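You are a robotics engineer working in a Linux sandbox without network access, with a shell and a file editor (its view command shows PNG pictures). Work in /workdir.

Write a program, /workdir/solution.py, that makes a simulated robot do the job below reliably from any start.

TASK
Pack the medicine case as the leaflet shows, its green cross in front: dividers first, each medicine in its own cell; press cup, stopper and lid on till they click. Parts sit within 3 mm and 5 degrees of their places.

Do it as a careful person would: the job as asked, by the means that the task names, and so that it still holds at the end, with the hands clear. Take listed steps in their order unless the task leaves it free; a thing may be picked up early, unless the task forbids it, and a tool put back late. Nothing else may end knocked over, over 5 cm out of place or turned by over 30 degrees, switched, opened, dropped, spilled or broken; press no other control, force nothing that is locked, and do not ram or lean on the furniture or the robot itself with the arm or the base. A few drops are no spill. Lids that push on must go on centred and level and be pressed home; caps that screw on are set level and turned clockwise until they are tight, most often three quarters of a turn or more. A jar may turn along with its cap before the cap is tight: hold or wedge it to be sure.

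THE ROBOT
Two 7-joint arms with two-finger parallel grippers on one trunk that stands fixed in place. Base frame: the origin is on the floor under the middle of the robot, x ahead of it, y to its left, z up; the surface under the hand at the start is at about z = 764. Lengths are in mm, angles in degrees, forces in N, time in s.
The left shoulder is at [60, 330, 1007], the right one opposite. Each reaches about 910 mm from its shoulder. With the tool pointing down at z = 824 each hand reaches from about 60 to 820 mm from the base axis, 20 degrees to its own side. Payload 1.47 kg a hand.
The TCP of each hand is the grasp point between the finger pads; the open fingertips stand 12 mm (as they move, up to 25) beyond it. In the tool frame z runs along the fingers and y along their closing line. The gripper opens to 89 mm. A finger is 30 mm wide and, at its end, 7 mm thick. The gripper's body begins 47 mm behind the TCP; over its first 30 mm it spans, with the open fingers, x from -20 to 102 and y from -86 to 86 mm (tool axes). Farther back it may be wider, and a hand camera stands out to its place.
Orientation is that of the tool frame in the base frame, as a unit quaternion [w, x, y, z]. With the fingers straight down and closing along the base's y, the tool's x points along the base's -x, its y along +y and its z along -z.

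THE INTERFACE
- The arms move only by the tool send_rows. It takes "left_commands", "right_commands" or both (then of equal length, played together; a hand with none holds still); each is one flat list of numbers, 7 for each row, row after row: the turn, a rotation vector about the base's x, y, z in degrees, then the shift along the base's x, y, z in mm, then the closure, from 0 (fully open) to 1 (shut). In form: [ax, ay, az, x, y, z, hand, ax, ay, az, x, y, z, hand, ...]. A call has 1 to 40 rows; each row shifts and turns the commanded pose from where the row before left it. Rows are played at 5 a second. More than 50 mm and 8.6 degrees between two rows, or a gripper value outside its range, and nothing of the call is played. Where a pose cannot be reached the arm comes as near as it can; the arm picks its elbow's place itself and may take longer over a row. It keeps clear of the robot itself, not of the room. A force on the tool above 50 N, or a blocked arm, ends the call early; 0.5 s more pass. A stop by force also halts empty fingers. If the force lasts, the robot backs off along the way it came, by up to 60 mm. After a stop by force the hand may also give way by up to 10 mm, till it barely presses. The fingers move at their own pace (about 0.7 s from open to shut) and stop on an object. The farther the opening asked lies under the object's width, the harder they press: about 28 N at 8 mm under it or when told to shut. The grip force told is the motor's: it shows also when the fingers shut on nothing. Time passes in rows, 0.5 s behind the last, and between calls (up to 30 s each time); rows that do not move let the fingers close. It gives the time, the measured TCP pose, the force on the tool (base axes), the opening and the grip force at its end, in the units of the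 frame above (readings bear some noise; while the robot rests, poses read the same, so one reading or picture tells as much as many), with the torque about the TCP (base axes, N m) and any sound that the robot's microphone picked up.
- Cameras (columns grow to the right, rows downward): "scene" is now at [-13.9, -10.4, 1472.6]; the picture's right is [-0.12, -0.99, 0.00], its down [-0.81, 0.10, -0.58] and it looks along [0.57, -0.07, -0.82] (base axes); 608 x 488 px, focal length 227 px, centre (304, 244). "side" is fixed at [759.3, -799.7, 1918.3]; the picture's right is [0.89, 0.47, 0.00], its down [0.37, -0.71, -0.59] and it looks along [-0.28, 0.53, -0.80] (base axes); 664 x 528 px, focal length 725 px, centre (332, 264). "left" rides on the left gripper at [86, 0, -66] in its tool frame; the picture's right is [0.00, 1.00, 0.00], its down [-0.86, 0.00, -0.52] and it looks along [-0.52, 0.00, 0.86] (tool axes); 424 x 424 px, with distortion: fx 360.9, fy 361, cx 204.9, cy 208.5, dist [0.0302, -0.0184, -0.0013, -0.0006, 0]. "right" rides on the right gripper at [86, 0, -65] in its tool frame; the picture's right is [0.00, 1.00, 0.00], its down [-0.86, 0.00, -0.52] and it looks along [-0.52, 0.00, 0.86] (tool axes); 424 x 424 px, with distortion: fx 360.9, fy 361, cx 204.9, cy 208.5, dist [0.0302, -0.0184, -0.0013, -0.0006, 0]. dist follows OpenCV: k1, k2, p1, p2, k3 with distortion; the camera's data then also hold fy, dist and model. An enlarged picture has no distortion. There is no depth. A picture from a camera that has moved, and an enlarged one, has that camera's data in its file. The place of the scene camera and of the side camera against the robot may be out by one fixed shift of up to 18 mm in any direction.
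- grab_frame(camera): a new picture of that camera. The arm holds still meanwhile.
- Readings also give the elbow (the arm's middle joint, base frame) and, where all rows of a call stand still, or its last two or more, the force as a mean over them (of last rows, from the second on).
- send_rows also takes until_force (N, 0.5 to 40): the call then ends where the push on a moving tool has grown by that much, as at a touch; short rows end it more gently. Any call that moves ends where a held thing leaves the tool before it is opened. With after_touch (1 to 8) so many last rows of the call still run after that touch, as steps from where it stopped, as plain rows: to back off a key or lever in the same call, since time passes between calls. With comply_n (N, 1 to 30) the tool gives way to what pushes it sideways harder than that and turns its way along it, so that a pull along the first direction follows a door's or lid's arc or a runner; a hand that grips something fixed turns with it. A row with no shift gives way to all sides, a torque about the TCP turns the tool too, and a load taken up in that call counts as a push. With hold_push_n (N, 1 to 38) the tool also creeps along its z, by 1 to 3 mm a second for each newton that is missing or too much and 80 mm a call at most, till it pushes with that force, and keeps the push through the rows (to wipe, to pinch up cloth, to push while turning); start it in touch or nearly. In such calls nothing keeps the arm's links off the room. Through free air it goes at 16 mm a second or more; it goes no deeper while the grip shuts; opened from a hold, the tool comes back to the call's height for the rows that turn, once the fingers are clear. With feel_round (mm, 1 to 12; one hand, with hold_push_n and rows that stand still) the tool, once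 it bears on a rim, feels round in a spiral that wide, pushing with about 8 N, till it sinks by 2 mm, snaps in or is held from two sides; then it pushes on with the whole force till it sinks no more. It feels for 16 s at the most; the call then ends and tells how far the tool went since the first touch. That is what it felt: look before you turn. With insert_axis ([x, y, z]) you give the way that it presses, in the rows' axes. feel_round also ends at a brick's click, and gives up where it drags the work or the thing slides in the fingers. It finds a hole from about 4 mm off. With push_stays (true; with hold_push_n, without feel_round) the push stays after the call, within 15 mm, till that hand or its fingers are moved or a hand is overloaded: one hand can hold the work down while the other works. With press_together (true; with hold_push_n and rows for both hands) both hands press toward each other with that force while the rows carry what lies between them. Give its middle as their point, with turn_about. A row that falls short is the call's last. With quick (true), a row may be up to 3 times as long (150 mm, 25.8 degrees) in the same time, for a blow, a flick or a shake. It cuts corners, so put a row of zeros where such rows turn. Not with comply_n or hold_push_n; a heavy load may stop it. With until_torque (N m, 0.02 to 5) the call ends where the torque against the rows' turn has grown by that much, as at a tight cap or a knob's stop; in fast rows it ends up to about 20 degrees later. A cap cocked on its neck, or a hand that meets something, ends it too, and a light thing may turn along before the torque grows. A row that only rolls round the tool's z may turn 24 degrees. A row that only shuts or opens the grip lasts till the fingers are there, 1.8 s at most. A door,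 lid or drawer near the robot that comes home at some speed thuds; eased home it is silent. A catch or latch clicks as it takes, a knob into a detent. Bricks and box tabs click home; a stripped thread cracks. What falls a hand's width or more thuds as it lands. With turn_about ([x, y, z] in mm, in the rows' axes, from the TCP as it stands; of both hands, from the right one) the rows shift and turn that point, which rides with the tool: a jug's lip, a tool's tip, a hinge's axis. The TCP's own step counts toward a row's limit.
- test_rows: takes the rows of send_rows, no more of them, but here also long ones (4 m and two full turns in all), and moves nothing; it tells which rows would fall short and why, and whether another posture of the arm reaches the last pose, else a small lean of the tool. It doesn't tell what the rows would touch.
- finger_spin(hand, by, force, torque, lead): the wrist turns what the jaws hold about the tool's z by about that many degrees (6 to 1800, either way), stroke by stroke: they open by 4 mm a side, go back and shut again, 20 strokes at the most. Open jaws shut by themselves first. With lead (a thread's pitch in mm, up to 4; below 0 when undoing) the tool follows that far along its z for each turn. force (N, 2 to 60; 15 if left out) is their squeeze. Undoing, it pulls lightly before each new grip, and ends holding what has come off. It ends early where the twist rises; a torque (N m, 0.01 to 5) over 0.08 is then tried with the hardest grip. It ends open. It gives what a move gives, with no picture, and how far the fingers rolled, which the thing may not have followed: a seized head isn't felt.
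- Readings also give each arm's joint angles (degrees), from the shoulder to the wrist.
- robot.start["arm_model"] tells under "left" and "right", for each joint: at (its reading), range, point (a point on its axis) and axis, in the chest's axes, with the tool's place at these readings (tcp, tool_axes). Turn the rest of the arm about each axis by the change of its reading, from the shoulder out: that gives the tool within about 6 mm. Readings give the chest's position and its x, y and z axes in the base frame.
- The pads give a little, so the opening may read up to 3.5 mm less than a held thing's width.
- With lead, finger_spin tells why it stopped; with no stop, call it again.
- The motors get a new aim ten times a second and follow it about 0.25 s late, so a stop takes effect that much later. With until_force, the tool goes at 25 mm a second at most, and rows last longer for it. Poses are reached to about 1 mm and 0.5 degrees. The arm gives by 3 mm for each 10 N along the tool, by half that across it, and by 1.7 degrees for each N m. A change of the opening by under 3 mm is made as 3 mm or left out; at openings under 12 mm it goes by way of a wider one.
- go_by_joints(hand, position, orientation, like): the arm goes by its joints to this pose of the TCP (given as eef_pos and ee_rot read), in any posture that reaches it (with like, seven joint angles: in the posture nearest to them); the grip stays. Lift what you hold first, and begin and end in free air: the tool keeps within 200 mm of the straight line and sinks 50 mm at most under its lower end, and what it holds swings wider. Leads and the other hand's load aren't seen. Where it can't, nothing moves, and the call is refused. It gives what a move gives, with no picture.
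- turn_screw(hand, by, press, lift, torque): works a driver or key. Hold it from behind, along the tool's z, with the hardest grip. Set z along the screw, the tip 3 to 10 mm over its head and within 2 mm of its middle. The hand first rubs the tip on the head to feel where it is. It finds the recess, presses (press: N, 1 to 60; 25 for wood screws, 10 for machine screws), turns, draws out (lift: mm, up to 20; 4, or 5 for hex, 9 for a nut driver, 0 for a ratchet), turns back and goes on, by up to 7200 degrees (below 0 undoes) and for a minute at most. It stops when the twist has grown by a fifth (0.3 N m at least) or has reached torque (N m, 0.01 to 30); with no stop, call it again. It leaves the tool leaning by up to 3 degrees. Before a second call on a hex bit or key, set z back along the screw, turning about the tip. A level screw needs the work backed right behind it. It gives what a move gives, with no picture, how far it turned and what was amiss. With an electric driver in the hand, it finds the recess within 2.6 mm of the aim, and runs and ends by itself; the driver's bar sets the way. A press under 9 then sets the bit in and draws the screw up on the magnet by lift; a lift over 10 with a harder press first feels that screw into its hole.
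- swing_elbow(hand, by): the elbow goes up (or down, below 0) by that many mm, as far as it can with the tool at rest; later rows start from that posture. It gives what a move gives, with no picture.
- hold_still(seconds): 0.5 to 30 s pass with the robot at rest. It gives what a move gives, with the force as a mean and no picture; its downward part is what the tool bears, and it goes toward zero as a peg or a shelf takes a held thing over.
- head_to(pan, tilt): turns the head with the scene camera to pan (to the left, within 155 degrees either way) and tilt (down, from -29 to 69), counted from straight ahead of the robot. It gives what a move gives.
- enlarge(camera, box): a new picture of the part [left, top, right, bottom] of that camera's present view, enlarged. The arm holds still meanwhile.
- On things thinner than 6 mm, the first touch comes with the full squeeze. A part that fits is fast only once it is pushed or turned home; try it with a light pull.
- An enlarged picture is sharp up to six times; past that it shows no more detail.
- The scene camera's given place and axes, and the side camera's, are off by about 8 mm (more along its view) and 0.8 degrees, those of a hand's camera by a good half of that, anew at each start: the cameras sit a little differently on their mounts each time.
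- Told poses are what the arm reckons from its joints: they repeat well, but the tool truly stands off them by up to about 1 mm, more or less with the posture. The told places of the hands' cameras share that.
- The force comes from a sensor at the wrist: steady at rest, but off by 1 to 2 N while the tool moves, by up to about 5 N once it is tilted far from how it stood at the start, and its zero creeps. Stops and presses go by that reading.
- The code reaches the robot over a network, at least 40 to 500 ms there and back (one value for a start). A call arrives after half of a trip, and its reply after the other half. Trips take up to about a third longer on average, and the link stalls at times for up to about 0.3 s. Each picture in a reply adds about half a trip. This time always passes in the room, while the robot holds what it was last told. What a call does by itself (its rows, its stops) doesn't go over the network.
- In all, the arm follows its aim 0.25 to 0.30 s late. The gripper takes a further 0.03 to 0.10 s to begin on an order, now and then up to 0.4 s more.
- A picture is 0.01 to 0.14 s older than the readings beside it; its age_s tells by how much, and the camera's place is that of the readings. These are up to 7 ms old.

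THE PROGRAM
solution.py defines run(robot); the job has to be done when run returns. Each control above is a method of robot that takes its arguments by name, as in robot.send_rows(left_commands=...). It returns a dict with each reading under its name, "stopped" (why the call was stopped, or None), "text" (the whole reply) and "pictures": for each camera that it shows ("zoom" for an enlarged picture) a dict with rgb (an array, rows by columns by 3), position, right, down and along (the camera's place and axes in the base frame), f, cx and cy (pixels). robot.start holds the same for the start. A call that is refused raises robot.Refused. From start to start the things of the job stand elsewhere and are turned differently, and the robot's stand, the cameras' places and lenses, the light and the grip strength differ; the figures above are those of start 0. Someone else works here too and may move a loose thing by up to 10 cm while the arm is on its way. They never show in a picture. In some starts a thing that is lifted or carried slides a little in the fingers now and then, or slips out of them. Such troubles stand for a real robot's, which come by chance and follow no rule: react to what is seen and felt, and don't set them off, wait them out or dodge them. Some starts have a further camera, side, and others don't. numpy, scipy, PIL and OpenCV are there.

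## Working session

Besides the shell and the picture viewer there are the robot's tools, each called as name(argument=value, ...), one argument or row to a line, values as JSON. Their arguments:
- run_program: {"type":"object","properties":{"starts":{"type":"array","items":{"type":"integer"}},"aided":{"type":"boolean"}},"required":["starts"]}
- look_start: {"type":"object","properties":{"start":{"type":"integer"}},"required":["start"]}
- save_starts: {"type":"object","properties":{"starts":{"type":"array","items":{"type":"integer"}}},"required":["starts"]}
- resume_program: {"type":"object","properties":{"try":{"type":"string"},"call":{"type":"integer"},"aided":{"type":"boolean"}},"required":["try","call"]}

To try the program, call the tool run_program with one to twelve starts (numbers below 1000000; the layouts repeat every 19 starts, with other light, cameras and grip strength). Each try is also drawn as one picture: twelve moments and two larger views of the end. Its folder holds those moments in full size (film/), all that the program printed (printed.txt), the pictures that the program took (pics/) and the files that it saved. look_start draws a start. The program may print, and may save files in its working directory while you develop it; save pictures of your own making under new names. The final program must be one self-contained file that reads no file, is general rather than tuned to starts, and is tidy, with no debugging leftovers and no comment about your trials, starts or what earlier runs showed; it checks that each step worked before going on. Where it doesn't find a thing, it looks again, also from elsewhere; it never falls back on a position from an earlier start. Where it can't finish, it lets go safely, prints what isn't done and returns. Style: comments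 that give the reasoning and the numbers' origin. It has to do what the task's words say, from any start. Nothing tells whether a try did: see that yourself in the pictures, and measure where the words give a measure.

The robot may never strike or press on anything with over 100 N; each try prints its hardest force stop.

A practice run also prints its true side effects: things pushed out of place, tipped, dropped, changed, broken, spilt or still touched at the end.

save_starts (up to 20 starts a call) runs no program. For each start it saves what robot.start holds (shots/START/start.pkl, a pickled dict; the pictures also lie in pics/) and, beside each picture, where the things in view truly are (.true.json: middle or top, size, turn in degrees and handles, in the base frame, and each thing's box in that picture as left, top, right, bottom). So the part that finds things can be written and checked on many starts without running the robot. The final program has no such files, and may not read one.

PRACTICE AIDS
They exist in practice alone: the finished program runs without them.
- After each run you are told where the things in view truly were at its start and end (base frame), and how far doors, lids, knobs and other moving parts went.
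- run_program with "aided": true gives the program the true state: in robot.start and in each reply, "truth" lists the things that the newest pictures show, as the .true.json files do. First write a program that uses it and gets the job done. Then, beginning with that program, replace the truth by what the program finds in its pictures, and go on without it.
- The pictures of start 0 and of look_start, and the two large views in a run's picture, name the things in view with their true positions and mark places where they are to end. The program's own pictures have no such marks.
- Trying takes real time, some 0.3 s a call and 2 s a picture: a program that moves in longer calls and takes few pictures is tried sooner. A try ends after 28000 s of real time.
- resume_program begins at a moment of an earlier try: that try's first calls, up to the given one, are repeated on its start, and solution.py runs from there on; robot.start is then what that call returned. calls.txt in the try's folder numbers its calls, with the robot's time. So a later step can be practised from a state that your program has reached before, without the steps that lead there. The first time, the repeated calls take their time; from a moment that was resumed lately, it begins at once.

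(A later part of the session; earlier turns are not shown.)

```bash
cd /workdir && cat src/d_arm.py src/e_parts.py
```

```text
# ------------------------------------------------------------------------------------- arms

FULL_OPENING = 88.9
ROW_SHIFT, ROW_TURN, MOST_ROWS = 45.0, 8.0, 40      # a little under the interface's limits
CAMERA_AT = np.array([86.0, 0.0, -66.0])            # in the tool frame, as the interface tells
CAMERA_ALONG = np.array([-0.518, 0.0, 0.855])
WRIST_BEHIND, WRIST_ASIDE = 247.0, 76.0             # from the TCP to joint 6, from arm_model
LONGEST_REACH = 636.0                               # shoulder to joint 6; 649 is fully stretched
JOINT_MARGIN = np.array([20, 10, 20, 8, 40, 10, 20])    # the arm picks its own elbow: leave room


def fingertip(opening):
    """How far the fingertips stand beyond the TCP; they swing on links 55 mm long."""
    return math.sqrt(55 ** 2 - (opening / 2 - 9) ** 2) - 30


@functools.lru_cache(maxsize=None)
def gripper(opening):
    """The gripper in the tool frame: its fingers, the whole of it, and points all over it.

    The sizes are the interface's, filled in from the cameras' pictures of the hands.
    """
    y, tip = opening / 2, fingertip(opening)
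    pads, links = [], []
    for s in (-1, 1):
        pads += [box(31, (s * y, s * (y + 6.5)), (tip - 39, tip)),
                 box(16, (s * (y + 6.5), s * (y + 12.5)), (tip - 40, tip - 7.5))]
        knee_y, knee_z = 52 + 0.4 * opening, -39 - 0.34 * opening
        outline = [(13.5, y + 4.5, tip - 40), (13.5, y + 17.5, tip - 40), (6, y + 12.5, tip - 22),
                   (7, knee_y, knee_z + 6), (7, knee_y, knee_z - 8), (15, 20, -75), (15, 50, -85)]
        links += [Solid([(t * a, s * b, c) for a, b, c in outline for t in (-1, 1)])]
    camera = [(68, -52), (88, -47), (103, -66), (103, -92), (30, -90), (30, -150)]
    body = [Solid([(s * x, t * 50, z) for x, z in ((20, -47), (33, -150))
                   for s in (-1, 1) for t in (-1, 1)]),
            Solid([(x, s * 15, z) for x, z in camera for s in (-1, 1)]),
            box((-57, -30), 50, (-118, -80)),
            lathe(None, (41, -260), (41, -150), sides=12)]
    points = ([s.surface(4.5) for s in pads] + [s.surface(8) for s in links]
              + [s.surface(13) for s in body])
    return Shape(*pads, *links), Shape(*pads, *links, *body), np.vstack(points)


def capsule(a, b, radius):
    corners = unit(np.array([d for d in itertools.product((-1, 0, 1), repeat=3) if any(d)], float))
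    return Solid(np.vstack([a + radius * corners, b + radius * corners]))


class Link:
    """The robot, with its latest readings and the number of clicks heard so far."""

    def __init__(self, robot):
        self.robot, self.readings, self.clicks = robot, dict(robot.start), 0

    def call(self, control, **arguments):
        try:
            reply = getattr(self.robot, control)(**arguments)
        except self.robot.Refused as refusal:
            raise Trouble(f"{control} was refused: {refusal}") from None
        self.readings.update(reply)
        self.clicks += any(word in str(reply.get("heard")) for word in ("click", "snap"))
        return reply


class Arm:
    """One arm. Rows are steps from the commanded pose, so that pose is tracked in `aim`.

    `held` is None, or the part that the fingers have in the `hold`; `in_hand` is that part's pose
    in the tool frame.
    """

    def __init__(self, link, name):
        self.link, self.name, self.camera = link, name, Camera(name)
        self.side = 1 if name == "left" else -1
        start = link.robot.start
        self.model = {k: np.array(v) for k, v in start["arm_model"][name].items()}
        self.chest = pose(start["chest position"], np.array(start["chest axes"]).T)
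        self.shoulder = apply(self.chest, self.model["point"][0])
        self.aim, self.asked = self.pose, self.opening
        self.held = self.hold = self.in_hand = None

    def reading(self, what):
        return np.array(self.link.readings[f"{self.name}_{what}"], float)

    @property
    def pose(self):
        w, x, y, z = self.reading("ee_rot")
        told = pose(self.reading("eef_pos"), Rotation.from_quat([x, y, z, w]).as_matrix())
        return self.camera.offset @ told

    @property
    def opening(self):
        return float(self.reading("gripper_width"))

    @property
    def force(self):
        return self.reading("wrist_force")

    def grips(self, hold):
        """The pads give by up to 3.5 mm, and the motor pushes only against something."""
        return (max(hold.width - 4.3, 0.4) < self.opening < hold.width + 2
                and self.reading("gripper_force") > 2)

    def forward(self, joints):
        """The tool's pose at these joint angles, and each joint's axis and a point on it."""
        T, axes, points = self.chest, [], []
        turns = Rotation.from_rotvec(self.model["axis"] * (joints - self.model["at"])[:, None],
                                     degrees=True).as_matrix()
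        for R, axis, point in zip(turns, self.model["axis"], self.model["point"]):
            axes.append(T[:3, :3] @ axis)
            points.append(apply(T, point))
            T = T @ pose(point - R @ point, R)
        tool = T @ pose(self.model["tcp"], self.model["tool_axes"].T)
        return tool, np.array(axes), np.array(points)

    def bones(self, joints):
        """The shoulder, the elbow, the two wrist joints and the gripper's root."""
        tool, _, points = self.forward(joints)
        return np.vstack([points[[1, 3, 5]], apply(tool, [[0, 0, -WRIST_BEHIND], [0, 0, -150]])])

    def body(self, joints=None):
        """The whole arm as the other arm's obstacle: its links are some 100 mm thick."""
        joints = self.reading("joint angles") if joints is None else joints
        bones = self.bones(joints)
        hand = Solid(apply(self.forward(joints)[0], box((-85, 130), 230, (-150, 50)).points))
        links = [capsule(a, b, 85) for a, b in zip(bones, bones[1:])]
        return Shape(hand, *links), np.eye(4)

    def stretch(self, T):
        """The least distance from the shoulder to the wrist with which the tool can be at T."""
        d = T[:3, 3] - WRIST_BEHIND * T[:3, 2] - self.shoulder
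        along = d @ T[:3, 2]
        return math.hypot(along, math.sqrt(max(d @ d - along ** 2, 0)) - WRIST_ASIDE)

    def posture(self, T, margin=1.0):
        """Joint angles for T with the elbow straight up; None if they are near their limits."""
        if not 140 + 35 * margin < self.stretch(T) < LONGEST_REACH + 10 * (1 - margin):
            return None
        d = T[:3, 3] - WRIST_BEHIND * T[:3, 2] - self.shoulder
        joints = np.array([-self.side * heading(d), 15, 0, 100, 0, 65, 0.0])
        free = [0, 1, 3, 4, 5, 6]
        for count in range(30):
            tool, axes, points = self.forward(joints)
            if count == 0:      # begin with joint 7 on the right side of its circle
                z = tool[:3, 2]
                x = T[:3, 0] - T[:3, 2] * (T[:3, 0] @ z) / max(T[:3, 2] @ z, 0.3)
                joints[6] = math.degrees(math.atan2(np.cross(tool[:3, 0], x) @ axes[6],
                                                    tool[:3, 0] @ x))
                continue
            error = difference(T, tool) * [1, 1, 1, 4, 4, 4]    # a degree counts as 4 mm
            if np.abs(error).max() < 0.3:
                joints[6] = (joints[6] + 180) % 360 - 180
                low, high = self.model["range"].T
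                room = np.minimum(joints - low, high - joints)
                folded = joints[1] < -56 + 6 * margin       # the elbow would meet the trunk
                return joints if (room > margin * JOINT_MARGIN).all() and not folded else None
            J = np.c_[np.cross(axes, tool[:3, 3] - points) * math.pi / 180, 4 * axes][free].T
            step = np.linalg.solve(J.T @ J + 0.02 * np.eye(6), J.T @ error)
            joints[free] += step * min(1, 25 / np.abs(step).max())
            joints[3] = max(joints[3], 26)      # keep the elbow bent the usual way
        return None

    def strain(self, T, joints):
        """A cost for working in this posture: stretched, folded, wound up or with a straight wrist,
        or with the camera on the side from which the other hand has to watch."""
        return ((max(0, self.stretch(T) - 560) / 50) ** 2 + max(0, joints[3] - 145) / 8
                + (joints[6] / 150) ** 4 + max(0, 25 - abs(joints[5])) / 8
                + 0.6 * max(0, -self.side * T[1, 0]))

    def way(self, start, end, T):
        """The (pose, joints) for each row of an even move between two postures; it ends at T."""
        length = np.linalg.norm(T[:3, 3] - self.forward(start)[0][:3, 3])
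        pace = 22 if self.held else 35      # mm a row: a load is carried more gently
        count = math.ceil(max(length / pace, np.abs(end - start).max() / 7, 0.001))
        between = np.linspace(start, end, count + 1)[1:-1]
        return [(self.forward(joints)[0], joints) for joints in between] + [(T, end)]

    def rows_through(self, poses, step):
        """Rows that lead straight from the aim through the poses, `step` mm at a time at most."""
        closure = float(np.clip(1 - self.asked / FULL_OPENING, 0, 1))
        told, rows = inverse(self.camera.offset) @ np.array([self.aim, *poses]), []
        for A, B in zip(told, told[1:]):
            d = difference(B, A)
            length, angle = np.linalg.norm(d[:3]), np.linalg.norm(d[3:])
            count = max(1, math.ceil(max(length / step, angle / ROW_TURN)))
            # The robot takes shifts to 0.1 mm. Rounding the points, not the steps, loses nothing.
            shifts = np.diff(np.linspace(A[:3, 3], B[:3, 3], count + 1).round(1), axis=0)
            rows += [[*(d[3:] / count).tolist(), *shift, closure] for shift in shifts.tolist()]
        return rows

    def ended_early(self, reply):
        """Why the robot cut a move short, if it did. It then commands the pose that it got to."""
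        fell_short = [text for key, text in reply.items() if "out of reach" in key]
        why = reply["stopped"] or next(iter(fell_short), "")
        if why:
            self.aim = self.pose
        return str(why)

    def move(self, *poses, step=ROW_SHIFT, touch=None, **options):
        """Goes straight through the poses; with `touch` (N), True if that force ended the move."""
        rows = self.rows_through(poses, step)
        if touch:
            options["until_force"] = float(touch)
        for first in range(0, len(rows), MOST_ROWS):
            options[f"{self.name}_commands"] = sum(rows[first:first + MOST_ROWS], [])
            if why := self.ended_early(self.link.call("send_rows", **options)):
                if touch and "as much as was asked" in why:
                    return True
                raise Trouble(f"the {self.name} arm stopped: {why}")
        self.aim = poses[-1]
        return False

    def bumps(self, *poses):
        """Goes gently through the poses; True if something is in the way.

        The force reads up to 5 N wrong while the tool moves, so a stop counts only if a slower
        try meets it too.
        """
        return self.move(*poses, step=5, touch=4.5) and self.move(poses[-1], step=1.5, touch=7)

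    def open_to(self, width):
        self.asked = min(width, FULL_OPENING)
        self.move(self.aim)

    def go_by_joints(self, T, joints):
        """Goes to T in about this posture; False if the robot refuses that."""
        told = inverse(self.camera.offset) @ T
        x, y, z, w = Rotation.from_matrix(told[:3, :3]).as_quat()
        try:
            reply = self.link.call("go_by_joints", hand=self.name, position=told[:3, 3].tolist(),
                                   orientation=[w, x, y, z], like=joints.tolist())
        except Trouble:
            return False
        if why := self.ended_early(reply):
            raise Trouble(f"the {self.name} arm stopped: {why}")
        self.aim = T
        return True


# -------------------------------------------------------------------------------- the parts
# All sizes were measured in the hand cameras' pictures. The case's frame has its origin under the
# middle of its foot, x away from the green cross and y to the left, as the leaflet shows it.

FLOOR, RIM = 4.0, 40.0              # heights in the case
ROW, PITCH = 27.25, 50.75           # the cells' middles: x is +-ROW, and PITCH apart along y
BOARD_STEP = 8.0                    # the case stands on a board this thick, on the table
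RACK = 12.0                         # the dividers stand in racks this high

# The board, the blocks on it that hold the case's corners and the lid, and all that with the table,
# in the case's frame. BEDROCK is what of them is surely solid, even if judged some mm wrong.
BOARD = box((-110, 220), 840, (-BOARD_STEP, 0))
BLOCKS = Shape(box((137, 183), 146, (0, 9)),
               *[box((i * x, i * 68), (j * y, j * 115), (0, 9))
                 for x, y in ((56, 80), (35, 103)) for i in (-1, 1) for j in (-1, 1)])
GROUND = Shape(box(3000, 3000, (-500, -BOARD_STEP)), BOARD, *BLOCKS.solids)
BEDROCK = Shape(box(3000, 3000, (-500, -BOARD_STEP - 6)), box((-90, 200), 800, (-500, -6)))
CASE = Shape(box(112, 206, (0.7, 4.7), "white"), *frame(112, 206, 3, (4.7, RIM), "white"),
             spacing=4)
CROSS = box((-56.1, -56), 16, (12, 28)).surface(2)
LEAFLET = Shape(Solid([(x, y, z) for x, z in ((-96.5, 0), (55, 262), (96.5, 0))
                       for y in (-210, 210)], "white"), spacing=8)
HANDLE = Shape(bevelled(12, 79, (74, 84), 1.2, "teal"), box(12, (-39, -31), (58.4, 75), "teal"),
               box(12, (31, 39), (58.4, 75), "teal"))
LID = Shape(*HANDLE.solids, *frame(120, 213.6, 3.2, (0, 11.3), "teal"), box(112, 206, (8, 58.4)),
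            spacing=4)
LONG_DIVIDER = Shape(
    plate((-96.5, 0), (96.5, 0), (99.5, 3), (99.5, 17), (-99.5, 17), (-99.5, 3)),
    *[plate((a, 17), (b, 17), (b, 34), (a, 34))
      for a, b in ((-99.5, -52.75), (-48.75, -2), (2, 48.75), (52.75, 99.5))], spacing=3)
SHORT_DIVIDER = Shape(
    plate((-52.5, 17), (52.5, 17), (52.5, 34), (-52.5, 34)),
    *[plate((2 * s, 0), (49.5 * s, 0), (52.5 * s, 3), (52.5 * s, 17), (2 * s, 17))
      for s in (-1, 1)])


def rack(reach, length):
    """The wooden blocks on either side of a divider that waits to be packed."""
    return Shape(*[box((2.5 * s, reach * s), length, (0, RACK)) for s in (-1, 1)])


def bottle(colour, radius, shoulder, cap_radius, neck, height, cap_colour=None):
    body = lathe(colour, (radius - 2, 0), (radius, 2), *shoulder, (cap_radius, neck))
    cap = lathe(cap_colour or colour, (cap_radius, neck), (cap_radius, height - 1.5),
                (cap_radius - 1.5, height))
    return Shape(body, cap)


# A way to hold a part: the point between the pads and the tool's axes, in the part's frame; the
# width there; how far the fingertips reach past that point (below 0: they go on by feel, down to
# what the part lies on); how far under the width to close (9 mm gives the full 28 N, card and thin
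# plastic get half); how far the tool may be swung about its closing line; and a cost.
Hold = collections.namedtuple("Hold", "point axes width bite squeeze swing cost")


class Part:
    """A thing to pack. `pose` is where it was last measured, None while that isn't known.

    `kind` tells its symmetry and how it can rest; `marker` is the piece of it that has its colour,
    and `label` how far white counts as its own. `sign` tells points of its print that are reddish
    (1) or bluish (-1), and would be white if it were turned over. `goal` is its place in the
    case's frame, or in that of the part `base`, and `entry` how far above that place it first can
    touch anything.
    """

    def __init__(self, name, kind, colour, shape, holds, goal, entry=RIM - FLOOR, clicks=False,
                 base=None, marker=None, label=0.75, sign=None, rack=None):
        self.name, self.kind, self.colour, self.shape, self.holds = name, kind, colour, shape, holds
        self.goal, self.entry, self.clicks, self.base = goal, entry, clicks, base
        self.marker, self.label, self.sign, self.rack = marker or shape, label, sign, rack
        step = 15 if kind == "round" else 180
        self.symmetries = np.array([pose(R=turn(Z, yaw)) for yaw in range(0, 360, step)])
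        self.pose = self.last_seen = None
        self.sure = 0.0             # how much speaks for its being this way up, not the other
        self.hunches = []           # poses in which it may well be, if it has been dropped
        self.ruled_out = []         # points at which it has been looked for in vain
        self.vain_sights = []       # lines of sight along which it could not be made out
        self.tried = []             # tool poses in which it has been taken or set down
        self.borne = None           # the push that it has had from the fingertips, if any
        self.packed = self.clicked = False
        self.fell = False           # it has slipped out, so it may lie any way up, on anything
        self.missed = False         # it has been searched for in vain, ahead of its turn

    @property
    def thing(self):
        return self.shape, self.pose

    def grips(self):
        """Each hold with the tool's poses, in the part's frame, at which only the pads touch."""
        grips = []
        for hold in self.holds:
            for swing in range(-hold.swing, hold.swing + 1, 10):
                R = hold.axes @ turn(Y, swing)
                grip = pose(hold.point + R[:, 2] * (hold.bite - fingertip(hold.width)), R)
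                fingers = apply(grip, gripper(round(hold.width + 1))[2])
                if clearance(fingers, [(self.shape, np.eye(4))], 1) > 0:
                    grips.append((hold, grip))
        return grips

    def join(self, cap):
        """With the cap clicked on the two are one part, which is known and taken by the cap."""
        below = [Solid(s.points, s.colour) for s in self.shape.solids
                 if s.low[2] < cap.goal[2, 3] - 1]
        self.marker = Shape(*[Solid(apply(cap.goal, s.points), s.colour) for s in cap.shape.solids])
        self.shape, self.colour, self.label = Shape(*below, *self.marker.solids), cap.colour, 0
        self.holds = [hold._replace(point=apply(cap.goal, hold.point)) for hold in cap.holds[:1]]
        self.sign = None
        self.__dict__.pop("grips", None)
        self.packed, cap.packed, cap.pose = False, True, None


def cell(row, column):
    """The middle of a cell's floor; row 1 is at the back, -1 in front, column 0 on the left."""
    return pose([row * ROW, (1.5 - column) * PITCH, FLOOR])


def leaflet_steps():
    """The parts in the leaflet's order."""
    def round_part(name, shape, holds, goal, **more):
        """Each hold is given as (height, width, bite, squeeze); the earlier ones are preferred."""
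        holds = [Hold(Z * z, pointing_down(0), width, bite, squeeze, 180, cost)
                 for cost, (z, width, bite, squeeze) in enumerate(holds)]
        return Part(name, "round", shape.solids[0].colour, shape, holds, goal, **more)

    def carton(name, colour, goal):
        holds = [Hold(Z * z, pointing_down(yaw), width, 9, 4, 180, cost)
                 for cost, z in enumerate((55, 44, 14)) for width, yaw in ((31, 0), (42, 90))]
        # The white band on the wide faces runs from 23.5 to 45 mm: not quite in the middle.
        below_band = np.array([(x, y, 21.2) for x in range(-16, 17, 2) for y in (-15.8, 15.8)])
        return Part(name, "carton", colour, Shape(box(42, 31, (0, 64), colour)), holds, goal,
                    sign=(1, below_band))

    def divider(name, shape, offsets, end, goal, rack):
        """Held by its faces; if it lies flat, by its edges near one `end`, to be handed over."""
        holds = [Hold(np.array([0, y, 25.5]), pointing_down(90), 3, 8.5, 9, 40, 0) for y in offsets]
        holds += [Hold(np.array([0, y, 17]), np.array([s * Y, s * Z, X]).T, 34, -1.5, 5, 0, 4)
                  for y in (-end, end) for s in (-1, 1)]
        return Part(name, "divider", "teal", shape, holds, goal, label=0, rack=rack)

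    tube = round_part("tablet tube",
                      Shape(Pipe(lathe("orange", (16.7, 0), (18, 1.4), (18, 58)), 15.8, 1)),
                      [(49, 36, 9, 4.5), (38, 36, 9, 4.5), (12, 36, 9, 4.5)], cell(1, 2),
                      sign=(1, lathe(None, (18.4, 40), (18.4, 44)).points))   # above its label
    syrup = round_part("syrup", bottle("brown", 20, [(20, 48)], 11.6, 56.5, 74, "white"),
                       [(66, 23.2, 7, 9), (40, 40, 8, 9), (12, 40, 8, 9)], cell(1, 0))
    stopper = round_part("stopper", Shape(lathe("white", (13.5, 0), (15.5, 3), (15.5, 8)),
                                          lathe("white", (18, 8), (18, 18.5), (16.5, 20))),
                         [(14.5, 36, 5, 9), (17.5, 36, 5, 9), (9, 36, 6, 9)],
                         pose(Z * 50), entry=8, clicks=True, base=tube)
    # To turn it over from upside down, the pads' corners have to reach its rim from the plug's end.
    stopper.holds.append(Hold(Z * 1, pointing_down(0, -125), 36, 7.5, 9, 10, 3))
    return [
        divider("long divider", LONG_DIVIDER, [0], 88, pose([0, 0, FLOOR]), rack(14.5, 140)),
        # A short divider is held beside its middle, where it has to come down on the long one.
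        *[divider(f"short divider {k + 1}", SHORT_DIVIDER, [-26.5, 26.5], 33,
                  pose([0, (k - 1) * PITCH, FLOOR], turn(Z, 90)), rack(22.5, 80))
          for k in range(3)],
        carton("plasters", "red", cell(1, 3)),
        tube,
        round_part("gauze", Shape(lathe("white", (16, 0), (18, 2), (18, 60), (16, 62))),
                   [(52, 36, 9, 4.5), (40, 36, 9, 4.5), (12, 36, 9, 4.5)], cell(1, 1),
                   sign=(-1, lathe(None, (18.4, 40.3), (18.4, 41.7)).points)),  # its label's stripe
        syrup,
        stopper,
        round_part("cup", Shape(Pipe(lathe("pink", (15.1, 0), (14.65, 19.5)), 13.5, -1)),
                   [(14, 29.6, 5, 4.5), (17.5, 29.5, 5, 4.5), (2.5, 30.1, 5, 4.5)],
                   pose(Z * 57.2), entry=17, clicks=True, base=syrup, label=0),
        round_part("balm", bottle("green", 20, [(20, 36.5), (19.2, 41.2)], 15, 46, 60),
                   [(54, 30, 6, 9), (32, 40, 8, 9), (10, 40, 8, 9)], cell(-1, 3)),
        round_part("lotion", bottle("purple", 20, [(20, 50)], 11.4, 58, 76),
                   [(68, 22.8, 7, 9), (41, 40, 8, 9), (12, 40, 8, 9)], cell(-1, 2)),
        carton("saline", "yellow", cell(-1, 1)),
        round_part("eye drops", bottle("blue", 17.5, [(17.5, 40)], 8.9, 47.5, 66),
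                   [(58, 17.8, 7, 9), (34, 35, 8, 9), (12, 35, 8, 9)], cell(-1, 0)),
        Part("lid", "lid", "teal", LID, [Hold(Z * 79, pointing_down(90), 12, 9, 9, 30, 0),
                                         Hold(Z * 78, pointing_down(0), 79, 8, 9, 30, 2)],
             pose(Z * (RIM - 8)), entry=8, clicks=True, marker=HANDLE, label=0)]
```

```bash
cd /workdir && cat src/f_find.py; sed -n 1,260p src/g_cell.py
```

```text
# ---------------------------------------------------------------------------- finding parts

class Patch:
    """The piece of a view round a point, coarsely sampled, as evidence for or against a part."""

    def __init__(self, view, part, near, reach, others):
        self.view, self.marker, self.near = view, part.marker, near
        self.grain = max(part.marker.radius / 40, 1.25)         # mm a pixel
        self.margin = math.ceil(reach / self.grain)
        self.inner = math.ceil((1.2 * part.marker.radius + 5) / self.grain)
        self.step, self.origin = self.grain * view.pixels_per_mm(near), view.project(near)
        steps = np.arange(-self.inner - self.margin, self.inner + self.margin + 1) * self.step
        pixels = self.origin + np.dstack(np.meshgrid(steps, steps))
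        depth = view.f / view.pixels_per_mm(near)
        coarse = pixels[::2, ::2]
        points = apply(view.pose, np.dstack([(coarse - view.centre) / view.f,
                                             np.ones(coarse.shape[:2])]).reshape(-1, 3) * depth)
        behind = hidden(view.eye, points, list(others) + view.grippers, -1)
        behind = behind.reshape(coarse.shape[:2]).repeat(2, 0).repeat(2, 1)
        in_sight = view.contains(pixels) & ~behind[:len(steps), :len(steps)]
        # Where another teal part shows, in front or behind, the colour tells nothing.
        alike = [thing for thing in others if thing[0].solids[0].colour == part.colour == "teal"]
        self.seen = in_sight * (1 - sample(np.float32(view.silhouette(alike)), pixels))
        self.colour = sample(view.mask(part.colour), pixels) * self.seen
        label = part.label * sample(view.mask("white"), pixels) * self.seen
        self.own = np.maximum(self.colour, label)

    def contrast(self, R, shifts):
        """For the marker turned by R and shifted from `near`: colour inside less colour round it.

        Returned with the share of the marker that is in sight, as the weight of this view.
        """
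        inside = np.zeros((2 * self.inner + 1,) * 2, np.uint8)
        paint(inside, lambda p: (self.view.project(p) - self.origin) / self.step + self.inner,
              self.marker, pose(self.near - R @ self.marker.middle, R))
        grown = cv2.dilate(inside, np.ones((3, 3), np.uint8), iterations=round(4 / self.grain))
        ring = grown - inside
        at = np.rint((self.view.project(self.near + shifts) - self.origin) / self.step).astype(int)
        u, v = np.clip(at + self.margin, 0, 2 * self.margin).T

        def mean(image, where):
            kernel = where / np.float32(max(where.sum(), 1))
            return cv2.matchTemplate(image, kernel, cv2.TM_CCORR)[v, u]

        # White counts as a label only beside enough of the part's own colour.
        own = np.minimum(mean(self.own, inside), 2.5 * mean(self.colour, inside))
        seen = mean(self.seen, inside)
        return own - mean(self.colour, ring) * seen, seen


def contrast(patches, R, shifts):
    """The patches' mean contrast, drawn toward zero where little is in sight, and their weight."""
    colour, seen = np.array([patch.contrast(R, shifts) for patch in patches]).sum(0)
    return colour / (seen + 0.1 + 0.03 * len(patches)), seen


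def rest_turns(part, closely):
    """The turns in which a part may be found: standing, lying, and from close by also leaning."""
    def about_z(rests, step, whole=360):
        return [turn(Z, yaw) @ R for R in rests for yaw in range(0, whole, step)]

    def leaning(*angles):
        return [turn(axis, angle) for axis in (X, Y, -X, -Y) for angle in angles] * closely

    level = [np.eye(3)]
    if part.kind == "lid":
        return about_z(level + leaning(11, 24) * part.fell, 6, 180)
    if part.kind == "divider":
        fallen = [turn(X, pitch) @ turn(Y, roll) for pitch in (-24, -11, 0, 11, 24)
                  for roll in (-66, -44, -22, 0, 22, 44, 66, 90)]
        return about_z(level + [turn(Y, 90)] + fallen * (closely and part.fell), 6, 180)
    if part.kind == "carton":
        lying = [turn(X, 90), turn(Y, 90)]
        return about_z(level + lying + leaning(18, *[40, 65] * part.fell), 18, 180)
    tilts = [90] + [15, 30, 50, 70, 110] * closely + [135, 160] * (closely and part.fell)
    return level + [turn(X, 180)] * part.fell + about_z([turn(X, tilt) for tilt in tilts], 30)


Sighting = collections.namedtuple("Sighting", "pose edges colour seen")


def judge(part, T, views, others):
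    """How well the pictures bear out this pose.

    `edges` is the mean edge strength, `colour` the contrast (both about 0.7 where the part truly
    is, under 0.4 elsewhere), and `seen` the share of the part in sight, summed over the views.
    """
    worth = [t.nearest_edges(0.4)[1] for t in (Traces(v, part.shape, T, others, 1) for v in views)
             if t.count > 5]
    middle = apply(T, part.marker.middle)
    patches = [Patch(view, part, middle, 1, others) for view in views
               if view.contains(view.project(middle), -99)]
    if not worth or not patches:
        return Sighting(T, 0.0, 0.0, 0.0)
    colour, seen = contrast(patches, T[:3, :3], np.zeros((1, 3)))
    return Sighting(T, float(np.concatenate(worth).mean()), float(colour[0]), float(seen[0]))


def refit(part, T, views, freedom, others):
    return judge(part, fit(part.shape, T, views, freedom, others)[0], views, others)


def merit(sighting):
    """About 1.2 for a part that is there, and under 0.7 where there is none."""
    return sighting.edges + 0.7 * sighting.colour


def convincing(sighting):
    """A blurred picture shows rounded edges poorly; the colour then has to fit all the better."""
    return merit(sighting) > (0.73 if sighting.edges > 0.44 else 0.8) and sighting.edges > 0.28


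def in_case(case, point):
    return (np.abs(apply(inverse(case), point)[:2]) < CASE.points.max(0)[:2] + 14).all()


def guesses(part, near, views, others, case, closely):
    """Poses near a point that match the colour's outline, best first, each with its contrast."""
    views = [view for view in views if view.contains(view.project(near), -15)]
    levels = [-BOARD_STEP, -BOARD_STEP / 2, 0]      # on the table, leaning on the board, or on it
    if part.fell or in_case(case, near):            # or on other things
        levels += [FLOOR, RACK, 20, 29, 38, 48, 58, 68]
    reach = 10 + 0.3 * part.marker.radius
    farthest = 1.3 * reach + 8 + 0.6 * np.ptp(levels)       # as a slanting view shows the shifts
    patches = [Patch(view, part, near, farthest, others) for view in views]
    steps = np.arange(-reach, reach + 1, 2.5)
    grid = np.array(list(itertools.product(steps, steps, case[2, 3] + np.array(levels))))
    grid = grid[BOARD.distance(apply(inverse(case), grid + near * [1, 1, 0]) + 0.5 * Z) > 0]
    found = []
    for R in rest_turns(part, closely) if views else []:
        middle = R @ part.marker.middle
        shifts = grid + Z * (middle[2] - (part.shape.points @ R[2]).min() - near[2])
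        # Low down is likelier than high up, and standing or lying flat likelier than leaning.
        scores = contrast(patches, R, shifts)[0] - 0.001 * (grid[:, 2] - case[2, 3])
        plain, k = np.abs(R[2]).max() > 0.999, scores.argmax()
        found.append((scores[k] + 0.08 * plain, pose(near + shifts[k] - middle, R)))
    return sorted(found, key=lambda item: -item[0])


def blobs(part, view, known, level):
    """Where things of the part's colour and about its size are, outside the known things."""
    mask = (view.mask(part.colour) > 0.5) & (view.silhouette(list(known) + view.grippers) == 0)
    mask = cv2.morphologyEx(mask.astype(np.uint8), cv2.MORPH_OPEN, np.ones((2, 2), np.uint8))
    mask = cv2.morphologyEx(mask, cv2.MORPH_CLOSE, np.ones((3, 3), np.uint8))
    _, _, stats, centres = cv2.connectedComponentsWithStats(mask)
    points = view.on_level(centres[1:], level)
    small, medium, large = np.sort(np.ptp(part.marker.points, axis=0))
    return [p for p, area in zip(points, stats[1:, cv2.CC_STAT_AREA])
            if 0.3 * small * medium < area / view.pixels_per_mm(p) ** 2 < 2.5 * medium * large]


def tilt(T):
    return angle_between(T[:3, 2], Z)


def turn_between(part, A, B):
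    """The angle between two poses of a part, leaving out what its symmetry hides."""
    if part.kind == "round":
        return angle_between(A[:3, 2], B[:3, 2])
    return min(np.linalg.norm(turn_vector(A[:3, :3] @ turn(Z, yaw) @ B[:3, :3].T))
               for yaw in (0, 180))


def gap_between(part, A, B):
    return np.linalg.norm(apply(A, part.shape.middle) - apply(B, part.shape.middle))


def best_fit(part, starts, views, others):
    """Fits the first few starts that differ, and returns the best Sighting.

    A part that seems to stand nearly straight is also fitted standing quite straight, and that
    likelier pose is preferred: on squat white parts a wrong tilt can fit almost as well.
    """
    def fitted(T):
        lean = 2 if part.kind in ("divider", "lid") and tilt(T) < 5 else 9
        return refit(part, T, views, free(3, 3, lean, yaw if tilt(T) < 10 else 9), others)

    tried, yaw = [], {"round": 0, "carton": 9}.get(part.kind, 4)
    for T in starts:
        if len(tried) < 6 + 3 * part.fell and all(
                turn_between(part, T, t) > 12 or gap_between(part, T, t) > 5 for t in tried):
            tried.append(T)
    found = [fitted(T) for T in tried]
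    best = max(found, key=merit)
    if tilt(best.pose) > 8:
        best = max(best, fitted(best.pose), key=merit)
    for T in [s.pose for s in found if tilt(s.pose) < 16]:
        T = moved(part.shape, T, np.r_[0, 0, 0, unit(np.cross(T[:3, 2], Z)) * tilt(T)])
        straight = refit(part, T, views, free(3, 3, 0, yaw / 2), others)
        if merit(straight) > merit(best) - 0.035 * (tilt(best.pose) > 0.01):
            best = straight
    return best


def right_way_up(part, T, views, others):
    """T, or T turned over. The outline hardly tells: it takes slots, a mouth or a printed sign.

    One look may mislead, so the evidence is added to that of the earlier looks.
    """
    def evidence(T):
        traces = [Traces(view, part.shape, T, others, 1) for view in views]
        # Summed, not averaged: a pose that accounts for one more edge is the better one.
        total = sum((t.nearest_edges(0.4)[1] - 0.35).sum() for t in traces if t.count > 5) / 200
        if part.sign:
            sense, points = part.sign
            twins = apply(T, [points, points * [1, 1, -1] + 2 * part.shape.middle * Z])
            leads = []
            for view in views:
                pixels, screens = view.project(twins), [(part.shape, T), *others, *view.grippers]
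                red, _, blue = np.log(sample(view.rgb + 9, pixels) / view.camera.white).T
                behind = hidden(view.eye, np.vstack(twins), screens, 0)
                in_sight = (view.contains(pixels) & ~behind.reshape(2, -1)).all(0)
                leads += list(np.clip(sense * (red - blue), 0, 0.5)[in_sight] @ [1, -1])
            total += 4 * sum(leads) / (len(leads) + 9)
        kept = T[:3, 2] @ part.pose[:3, 2] > 0.7
        return total + judge(part, T, views, others).colour + part.sure * kept

    over = moved(part.shape, T, np.r_[0, 0, 0, 180 * T[:3, 0]])
    poses = [T, fit(part.shape, over, views, free(1.5, 1.5, 1, 0), others)[0]]
    scores = [evidence(T) for T in poses]
    part.sure = np.ptp(scores)
    return poses[np.argmax(scores)]


def impossible(part, sighting, others, case):
    """Whether the part would be in the table or in something else: then that is what was seen."""
    points = apply(sighting.pose, part.shape.surface)

    def inside(depth, colour=None):
        """The share of the part's surface that lies so deep in other solids (of this colour)."""
        deep = [solid.distance(apply(inverse(at), points)) < -depth for shape, at in others
                for solid in shape.solids if colour in (None, solid.colour)]
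        return np.any(deep, axis=0).mean() if deep else 0.0

    sunk = BEDROCK.distance(apply(inverse(case), points)).min() < 0
    return ((sunk and sighting.seen > 1.3)      # a single view tells little of the depth
            or inside(4) > 0.15 or inside(-2.5, part.colour) > 0.6)


# ----------------------------------------------------------------- getting about and looking

TABLE = 764.0               # as the task tells; only the first look for the case counts on it
CLEAR = 15.0                # what free travel keeps from everything; the arm model is good to 6 mm
LINK_RADIUS = 58.0          # half the thickness of the arm's links, and a little more

# Other people's things stand round the work, so the hands keep out of these blocks (case's frame):
# baskets on the left, odds and ends behind, and tools, a tool box and a cloth on the right.
CLUTTER = Shape(box(3000, (540, 1500), (-500, 200)), box((330, 1500), (540, 1500), (-500, 450)),
                box((400, 1500), 3000, (-500, 300)), box((110, 1500), (-1500, -470), (-500, 35)),
                box((230, 1500), (-1500, -660), (-500, 300)), box(3000, (-1500, -680), (-500, 60)))
WORK_AREA = box((-200, 340), (-600, 490), (-100, 200))  # the board, and as far as a part may roll

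# Spots to look down on, so close that two views show each part; farther out if one is missing.
SURVEY = [(130, 270), (-30, 220), (130, 60), (-70, -10),
          (-60, -170), (170, -190), (60, -290), (170, -400), (-60, -330), (-40, -480)]
WIDER = [(0, 0), (280, -300), (70, -530), (-110, 350), (220, 350), (40, 420)]


def case_in(view, level, starts=()):
    """The case's pose in one view, and how well it fits: a pale oblong with dark wood round it."""
    grain, yaws = 3.0, range(-90, 90, 6)
    xs, ys = np.meshgrid(np.arange(250, 900, grain), np.arange(-450, 450, grain), indexing="ij")
    pixels = view.project(np.dstack([xs, ys, np.full(xs.shape, level + RIM)]))
    pale = sample(view.rgb.min(2), pixels) * view.contains(pixels)
    offsets, scores, starts = np.dstack(np.mgrid[-48:49, -48:49]) * grain, [], list(starts)
    for yaw in yaws:
        beyond = (np.abs(offsets @ turn(Z, yaw)[:2, :2]) - CASE.points.max(0)[:2]).max(2)
        inside, ring = beyond < 0, (beyond > 6) & (beyond < 30)
        scores.append(cv2.filter2D(pale, -1, np.float32(inside / inside.sum() - ring / ring.sum())))
    scores = np.array(scores)
    for _ in range(3):      # the leaflet and the robot's shoulders are pale as well
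        k, i, j = np.unravel_index(scores.argmax(), scores.shape)
        scores[:, np.hypot(xs - xs[i, j], ys - ys[i, j]) < 90] = 0
        starts += [pose([xs[i, j], ys[i, j], level], turn(Z, yaws[k] + more)) for more in (-4, 4)]
    rough = [fit(CASE, T, [view], free(14, 14, 1, 5))[0] for T in starts]
    return max((fit(CASE, T, [view], free(2, 3, 1, 1)) for T in rough), key=lambda item: item[1])


class Workcell:
    """What is known of the scene, and the means to move about in it and to look at it."""

    def __init__(self, robot):
        self.link = Link(robot)
        self.arms = [Arm(self.link, "left"), Arm(self.link, "right")]
        self.parts = leaflet_steps()
        self.case = None        # its pose, with x pointing away from the robot
        self.front = None       # half a turn if the green cross is on its far wall, else none
        self.furniture = []
        self.parked_bodies = {arm: arm.body(arm.posture(self.parked(arm))) for arm in self.arms}

    @property
    def table(self):
        return self.case[2, 3] - BOARD_STEP

    def other(self, arm):
        return self.arms[arm is self.arms[0]]

    def arms_by_distance(self, point):
        return sorted(self.arms, key=lambda arm: np.linalg.norm(arm.shoulder - point))

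    def things(self, *without):
        """All that is known to stand on the table."""
        without += tuple(arm.held for arm in self.arms)
        parts = [part for part in self.parts if part.pose is not None and part not in without]
        return [(CASE, self.case)] + self.furniture + [part.thing for part in parts]

    def obstacles(self, *without):
        return [(GROUND, self.case), (CLUTTER, self.case)] + self.things(*without)

    # ---- travel

    def room(self, arm, T, joints, obstacles, opening=None, enough=CLEAR):
        """How near the arm at T comes to the obstacles, up to `enough`.

        Its load counts too, unless an `opening` is given.
        """
        points = gripper(round(opening or arm.opening))[2]
        if arm.held and not opening:
            points = np.vstack([points, apply(arm.in_hand, arm.held.shape.surface)])
        bones = arm.bones(joints)[1:4]
        along = np.vstack([np.linspace(a, b, n) for a, b, n in zip(bones, bones[1:], (9, 3))])
        enough = clearance(along, obstacles, enough + LINK_RADIUS) - LINK_RADIUS
        return clearance(apply(T, points), obstacles, enough)

    def fits(self, arm, T, obstacles, room):
        """Whether the arm reaches T at ease, and has that much room there."""
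        joints = arm.posture(T)
        return joints is not None and self.room(arm, T, joints, obstacles, enough=room) >= room

    def is_clear(self, arm, way, ends, obstacles):
        """Whether there is room at each (pose, joints) of a way. Close to the way's `ends`, each
        a point with the room that the arm has there, it can't be much more than that."""
        def needed(T):
            return min(CLEAR, *(room - 1.5 + 0.06 * np.linalg.norm(T[:3, 3] - end)
                                for end, room in ends))

        return all(self.room(arm, T, joints, obstacles) >= needed(T) for T, joints in way)

    def follow(self, arm, keys, obstacles):
        """Goes through the key poses, evenly in the joints, if that way is clear; else False."""
        postures = [arm.posture(T, margin=0) for T in keys]
        if postures[0] is None:
            postures[0] = arm.reading("joint angles")
        if any(joints is None for joints in postures):
            return False
        ends = [(keys[k][:3, 3], self.room(arm, keys[k], postures[k], obstacles)) for k in (0, -1)]
        legs = [arm.way(*leg) for leg in zip(postures, postures[1:], keys[1:])]
        if not self.is_clear(arm, sum(legs, []), ends, obstacles):
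            return False
        for leg, end, T in zip(legs, postures[1:], keys[1:]):
            # Under rows the arm picks its own elbow, and on a long way winds itself up. So it goes
            # by its joints, in hops short enough to leave the robot no cause for a detour.
            start = arm.reading("joint angles")
            way, change = arm.way(start, end, T), end - start
            if np.abs(change).max() > 20 and self.is_clear(arm, way, ends, obstacles):
                for hop in np.array_split(range(len(way)), int(np.abs(change[:6]).max() / 40) + 1):
                    if not arm.go_by_joints(*way[hop[-1]]):
                        arm.move(*[way[k][0] for k in hop])
            else:
                arm.move(*[T for T, _ in leg])
        return True

    def routes(self, arm, goal):
        """Ways to the goal, as key poses: straight, ever higher, then by the arm's own side."""
        def raised(T, height):
            T = shifted(T, Z * max(height - T[2, 3], 0))
            inward = unit((arm.shoulder - T[:3, 3]) * [1, 1, 0])
            return shifted(T, inward * 1.3 * max(arm.stretch(T) - LONGEST_REACH, 0))

        yield [arm.aim, goal]
        heights = self.case[2, 3] + np.array([105, 130, 155, 180, 205, 240, 310])
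        for height in heights[0 if arm.held else 2:]:
            if height > min(arm.aim[2, 3], goal[2, 3]):
                yield [arm.aim, raised(arm.aim, height), raised(goal, height), goal]
        for height in heights[-3:]:
            hub = pose([380, arm.side * 280, height], pointing_down(0))
            yield [arm.aim, raised(arm.aim, height), hub, raised(goal, height), goal]

    def travel(self, arm, goal, alone=True):
        """Takes the arm to the goal through free air; to be `alone`, it has the other parked."""
        if alone:
            self.park(self.other(arm))
        obstacles = self.obstacles() + [self.other(arm).body()]
        if not any(self.follow(arm, keys, obstacles) for keys in self.routes(arm, goal)):
            raise Trouble(f"there is no clear way for the {arm.name} arm")

    def park(self, arm):
        """Parks the arm; if the other one blocks it, that one goes first."""
        other, goal = self.other(arm), self.parked(arm)
        if np.allclose(arm.aim, goal, atol=0.1):
            return
        with contextlib.suppress(Trouble):
            return self.travel(arm, goal, alone=False)
        with contextlib.suppress(Trouble):
            self.travel(other, self.parked(other), alone=False)
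            return self.travel(arm, goal, alone=False)
        # The models of the arms are generous; the robot itself knows best how near they may come.
        if not any(self.follow(arm, keys, self.obstacles()) for keys in self.routes(arm, goal)):
            arm.move(shifted(arm.aim, Z * 40), step=5, touch=6)
            raise Trouble(f"the {arm.name} arm could not be parked")

    @staticmethod
    def parked(arm):
        """High at the arm's own side, out of the head camera's view and the other arm's way."""
        return pose([330, arm.side * 470, 1090], pointing_down(arm.side * 20))

    # ---- pictures

    def picture(self, arm, zoom=1.0):
        """The middle of the hand camera's view; an enlarged picture comes without distortion."""
        edge = round(212 * (1 - 1 / max(zoom, 1)))
        reply = self.link.call("enlarge", camera=arm.name, box=[edge, edge, 424 - edge, 424 - edge])
        grippers = [(gripper(round(a.opening))[a is not arm], a.pose) for a in self.arms]
        return View(reply["pictures"]["zoom"], arm.camera, grippers)

    def face(self, arm, points, distance, slant, cost=lambda sight: 0, screens=(), beside=()):
        """Turns the arm's camera on the points from about `slant` degrees off the vertical.

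        Of the poses in reach it takes the one that needs little motion, has few of the points
        behind the `screens`, and has a low `cost` for its line of sight. The other arm is parked
        for it, unless `beside` tells the room that it takes up.
        """
        middle, options = (points.min(0) + points.max(0)) / 2, []
        obstacles = self.obstacles() + list(beside or [self.parked_bodies[self.other(arm)]])
        for yaw, lean in itertools.product(range(0, 360, 15), range(-24, 70, 11)):
            R = pointing_down(yaw, lean)
            sight = R @ CAMERA_ALONG
            T = pose(middle - sight * distance - R @ CAMERA_AT, R)
            if arm.stretch(T) < LONGEST_REACH:
                step = difference(T, arm.aim)
                screened = hidden(middle - sight * distance, points, screens, 0).mean()
                options.append((((angle_between(sight, -Z) - slant) / 18) ** 2 + cost(sight)
                                + np.linalg.norm(step[:3]) / 500 + np.linalg.norm(step[3:]) / 200
                                + 4 * screened, T))
        tries = 0
        for _, T in sorted(options, key=lambda item: item[0]):
            if self.fits(arm, T, obstacles, 30):
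                try:
                    return self.travel(arm, T, alone=not beside)
                except Trouble:
                    tries += 1
                    if tries == 4:
                        break
        raise Trouble(f"the {arm.name} camera has no place to look from")

    def look_down_on(self, spot):
        """A wide view of a spot on the table, by the nearer hand."""
        point = np.r_[spot[:2], self.case[2, 3]]
        arm = self.arms_by_distance(point)[0]
        self.open_wide(arm)
        self.face(arm, point[None], 400, 10)
        return self.picture(arm)

    # ---- learning the scene

    def get_ready(self):
        """Parks the arms, finds the case and the leaflet, and calibrates the hand cameras."""
        for arm in self.arms:
            arm.open_to(FULL_OPENING)
            arm.move(pose(self.parked(arm)[:3, 3], arm.aim[:3, :3]))
            arm.go_by_joints(self.parked(arm), arm.posture(self.parked(arm)))
        head = self.find_case()
        self.find_leaflet(head)
        views, poses = zip(*[look for arm in self.arms for look in self.look_at_case(arm)])
        seen_by_head, self.case = self.case, calibrate(CASE, views, poses)
        for arm in self.arms:
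            arm.aim = arm.camera.offset @ arm.aim
        head.camera.offset = self.case @ inverse(seen_by_head)
        self.find_leaflet(head)
        self.find_cross(views)

    def find_cross(self, views):
        """The leaflet shows the case with its green cross in front: finds which wall that is."""
        def greenness(front):
            points = apply(self.case @ front, CROSS)
            return max(sample(v.mask("green"), v.project(points)[None]).mean() for v in views)

        self.front = max((pose(R=turn(Z, yaw)) for yaw in (0, 180)), key=greenness)

    def find_case(self):
        """Finds the case roughly, with the head camera, and returns that view."""
        narrow, wide = [130, 120, 480, 400], [100, 90, 510, 420]    # the table, in the head's view
        for pan, window in ((0, narrow), (20, wide), (-20, wide)):
            self.link.call("head_to", pan=pan, tilt=50)
            reply = self.link.call("enlarge", camera="scene", box=window)
            view = View(reply["pictures"]["zoom"], Camera("scene"))
            T, edges = case_in(view, TABLE + BOARD_STEP)
            if edges > 0.45:
                self.case = pose(T[:3, 3], turn(Z, heading(T[:3, 0])))
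                view.camera.white, view.masks = self.white_in([view], [T]), {}
                return view
        raise Trouble("the case was not found")

    @staticmethod
    def white_in(views, poses):
        """The colour of the empty case's floor."""
        floor = Shape(box(60, 150, (4, 5)))
```

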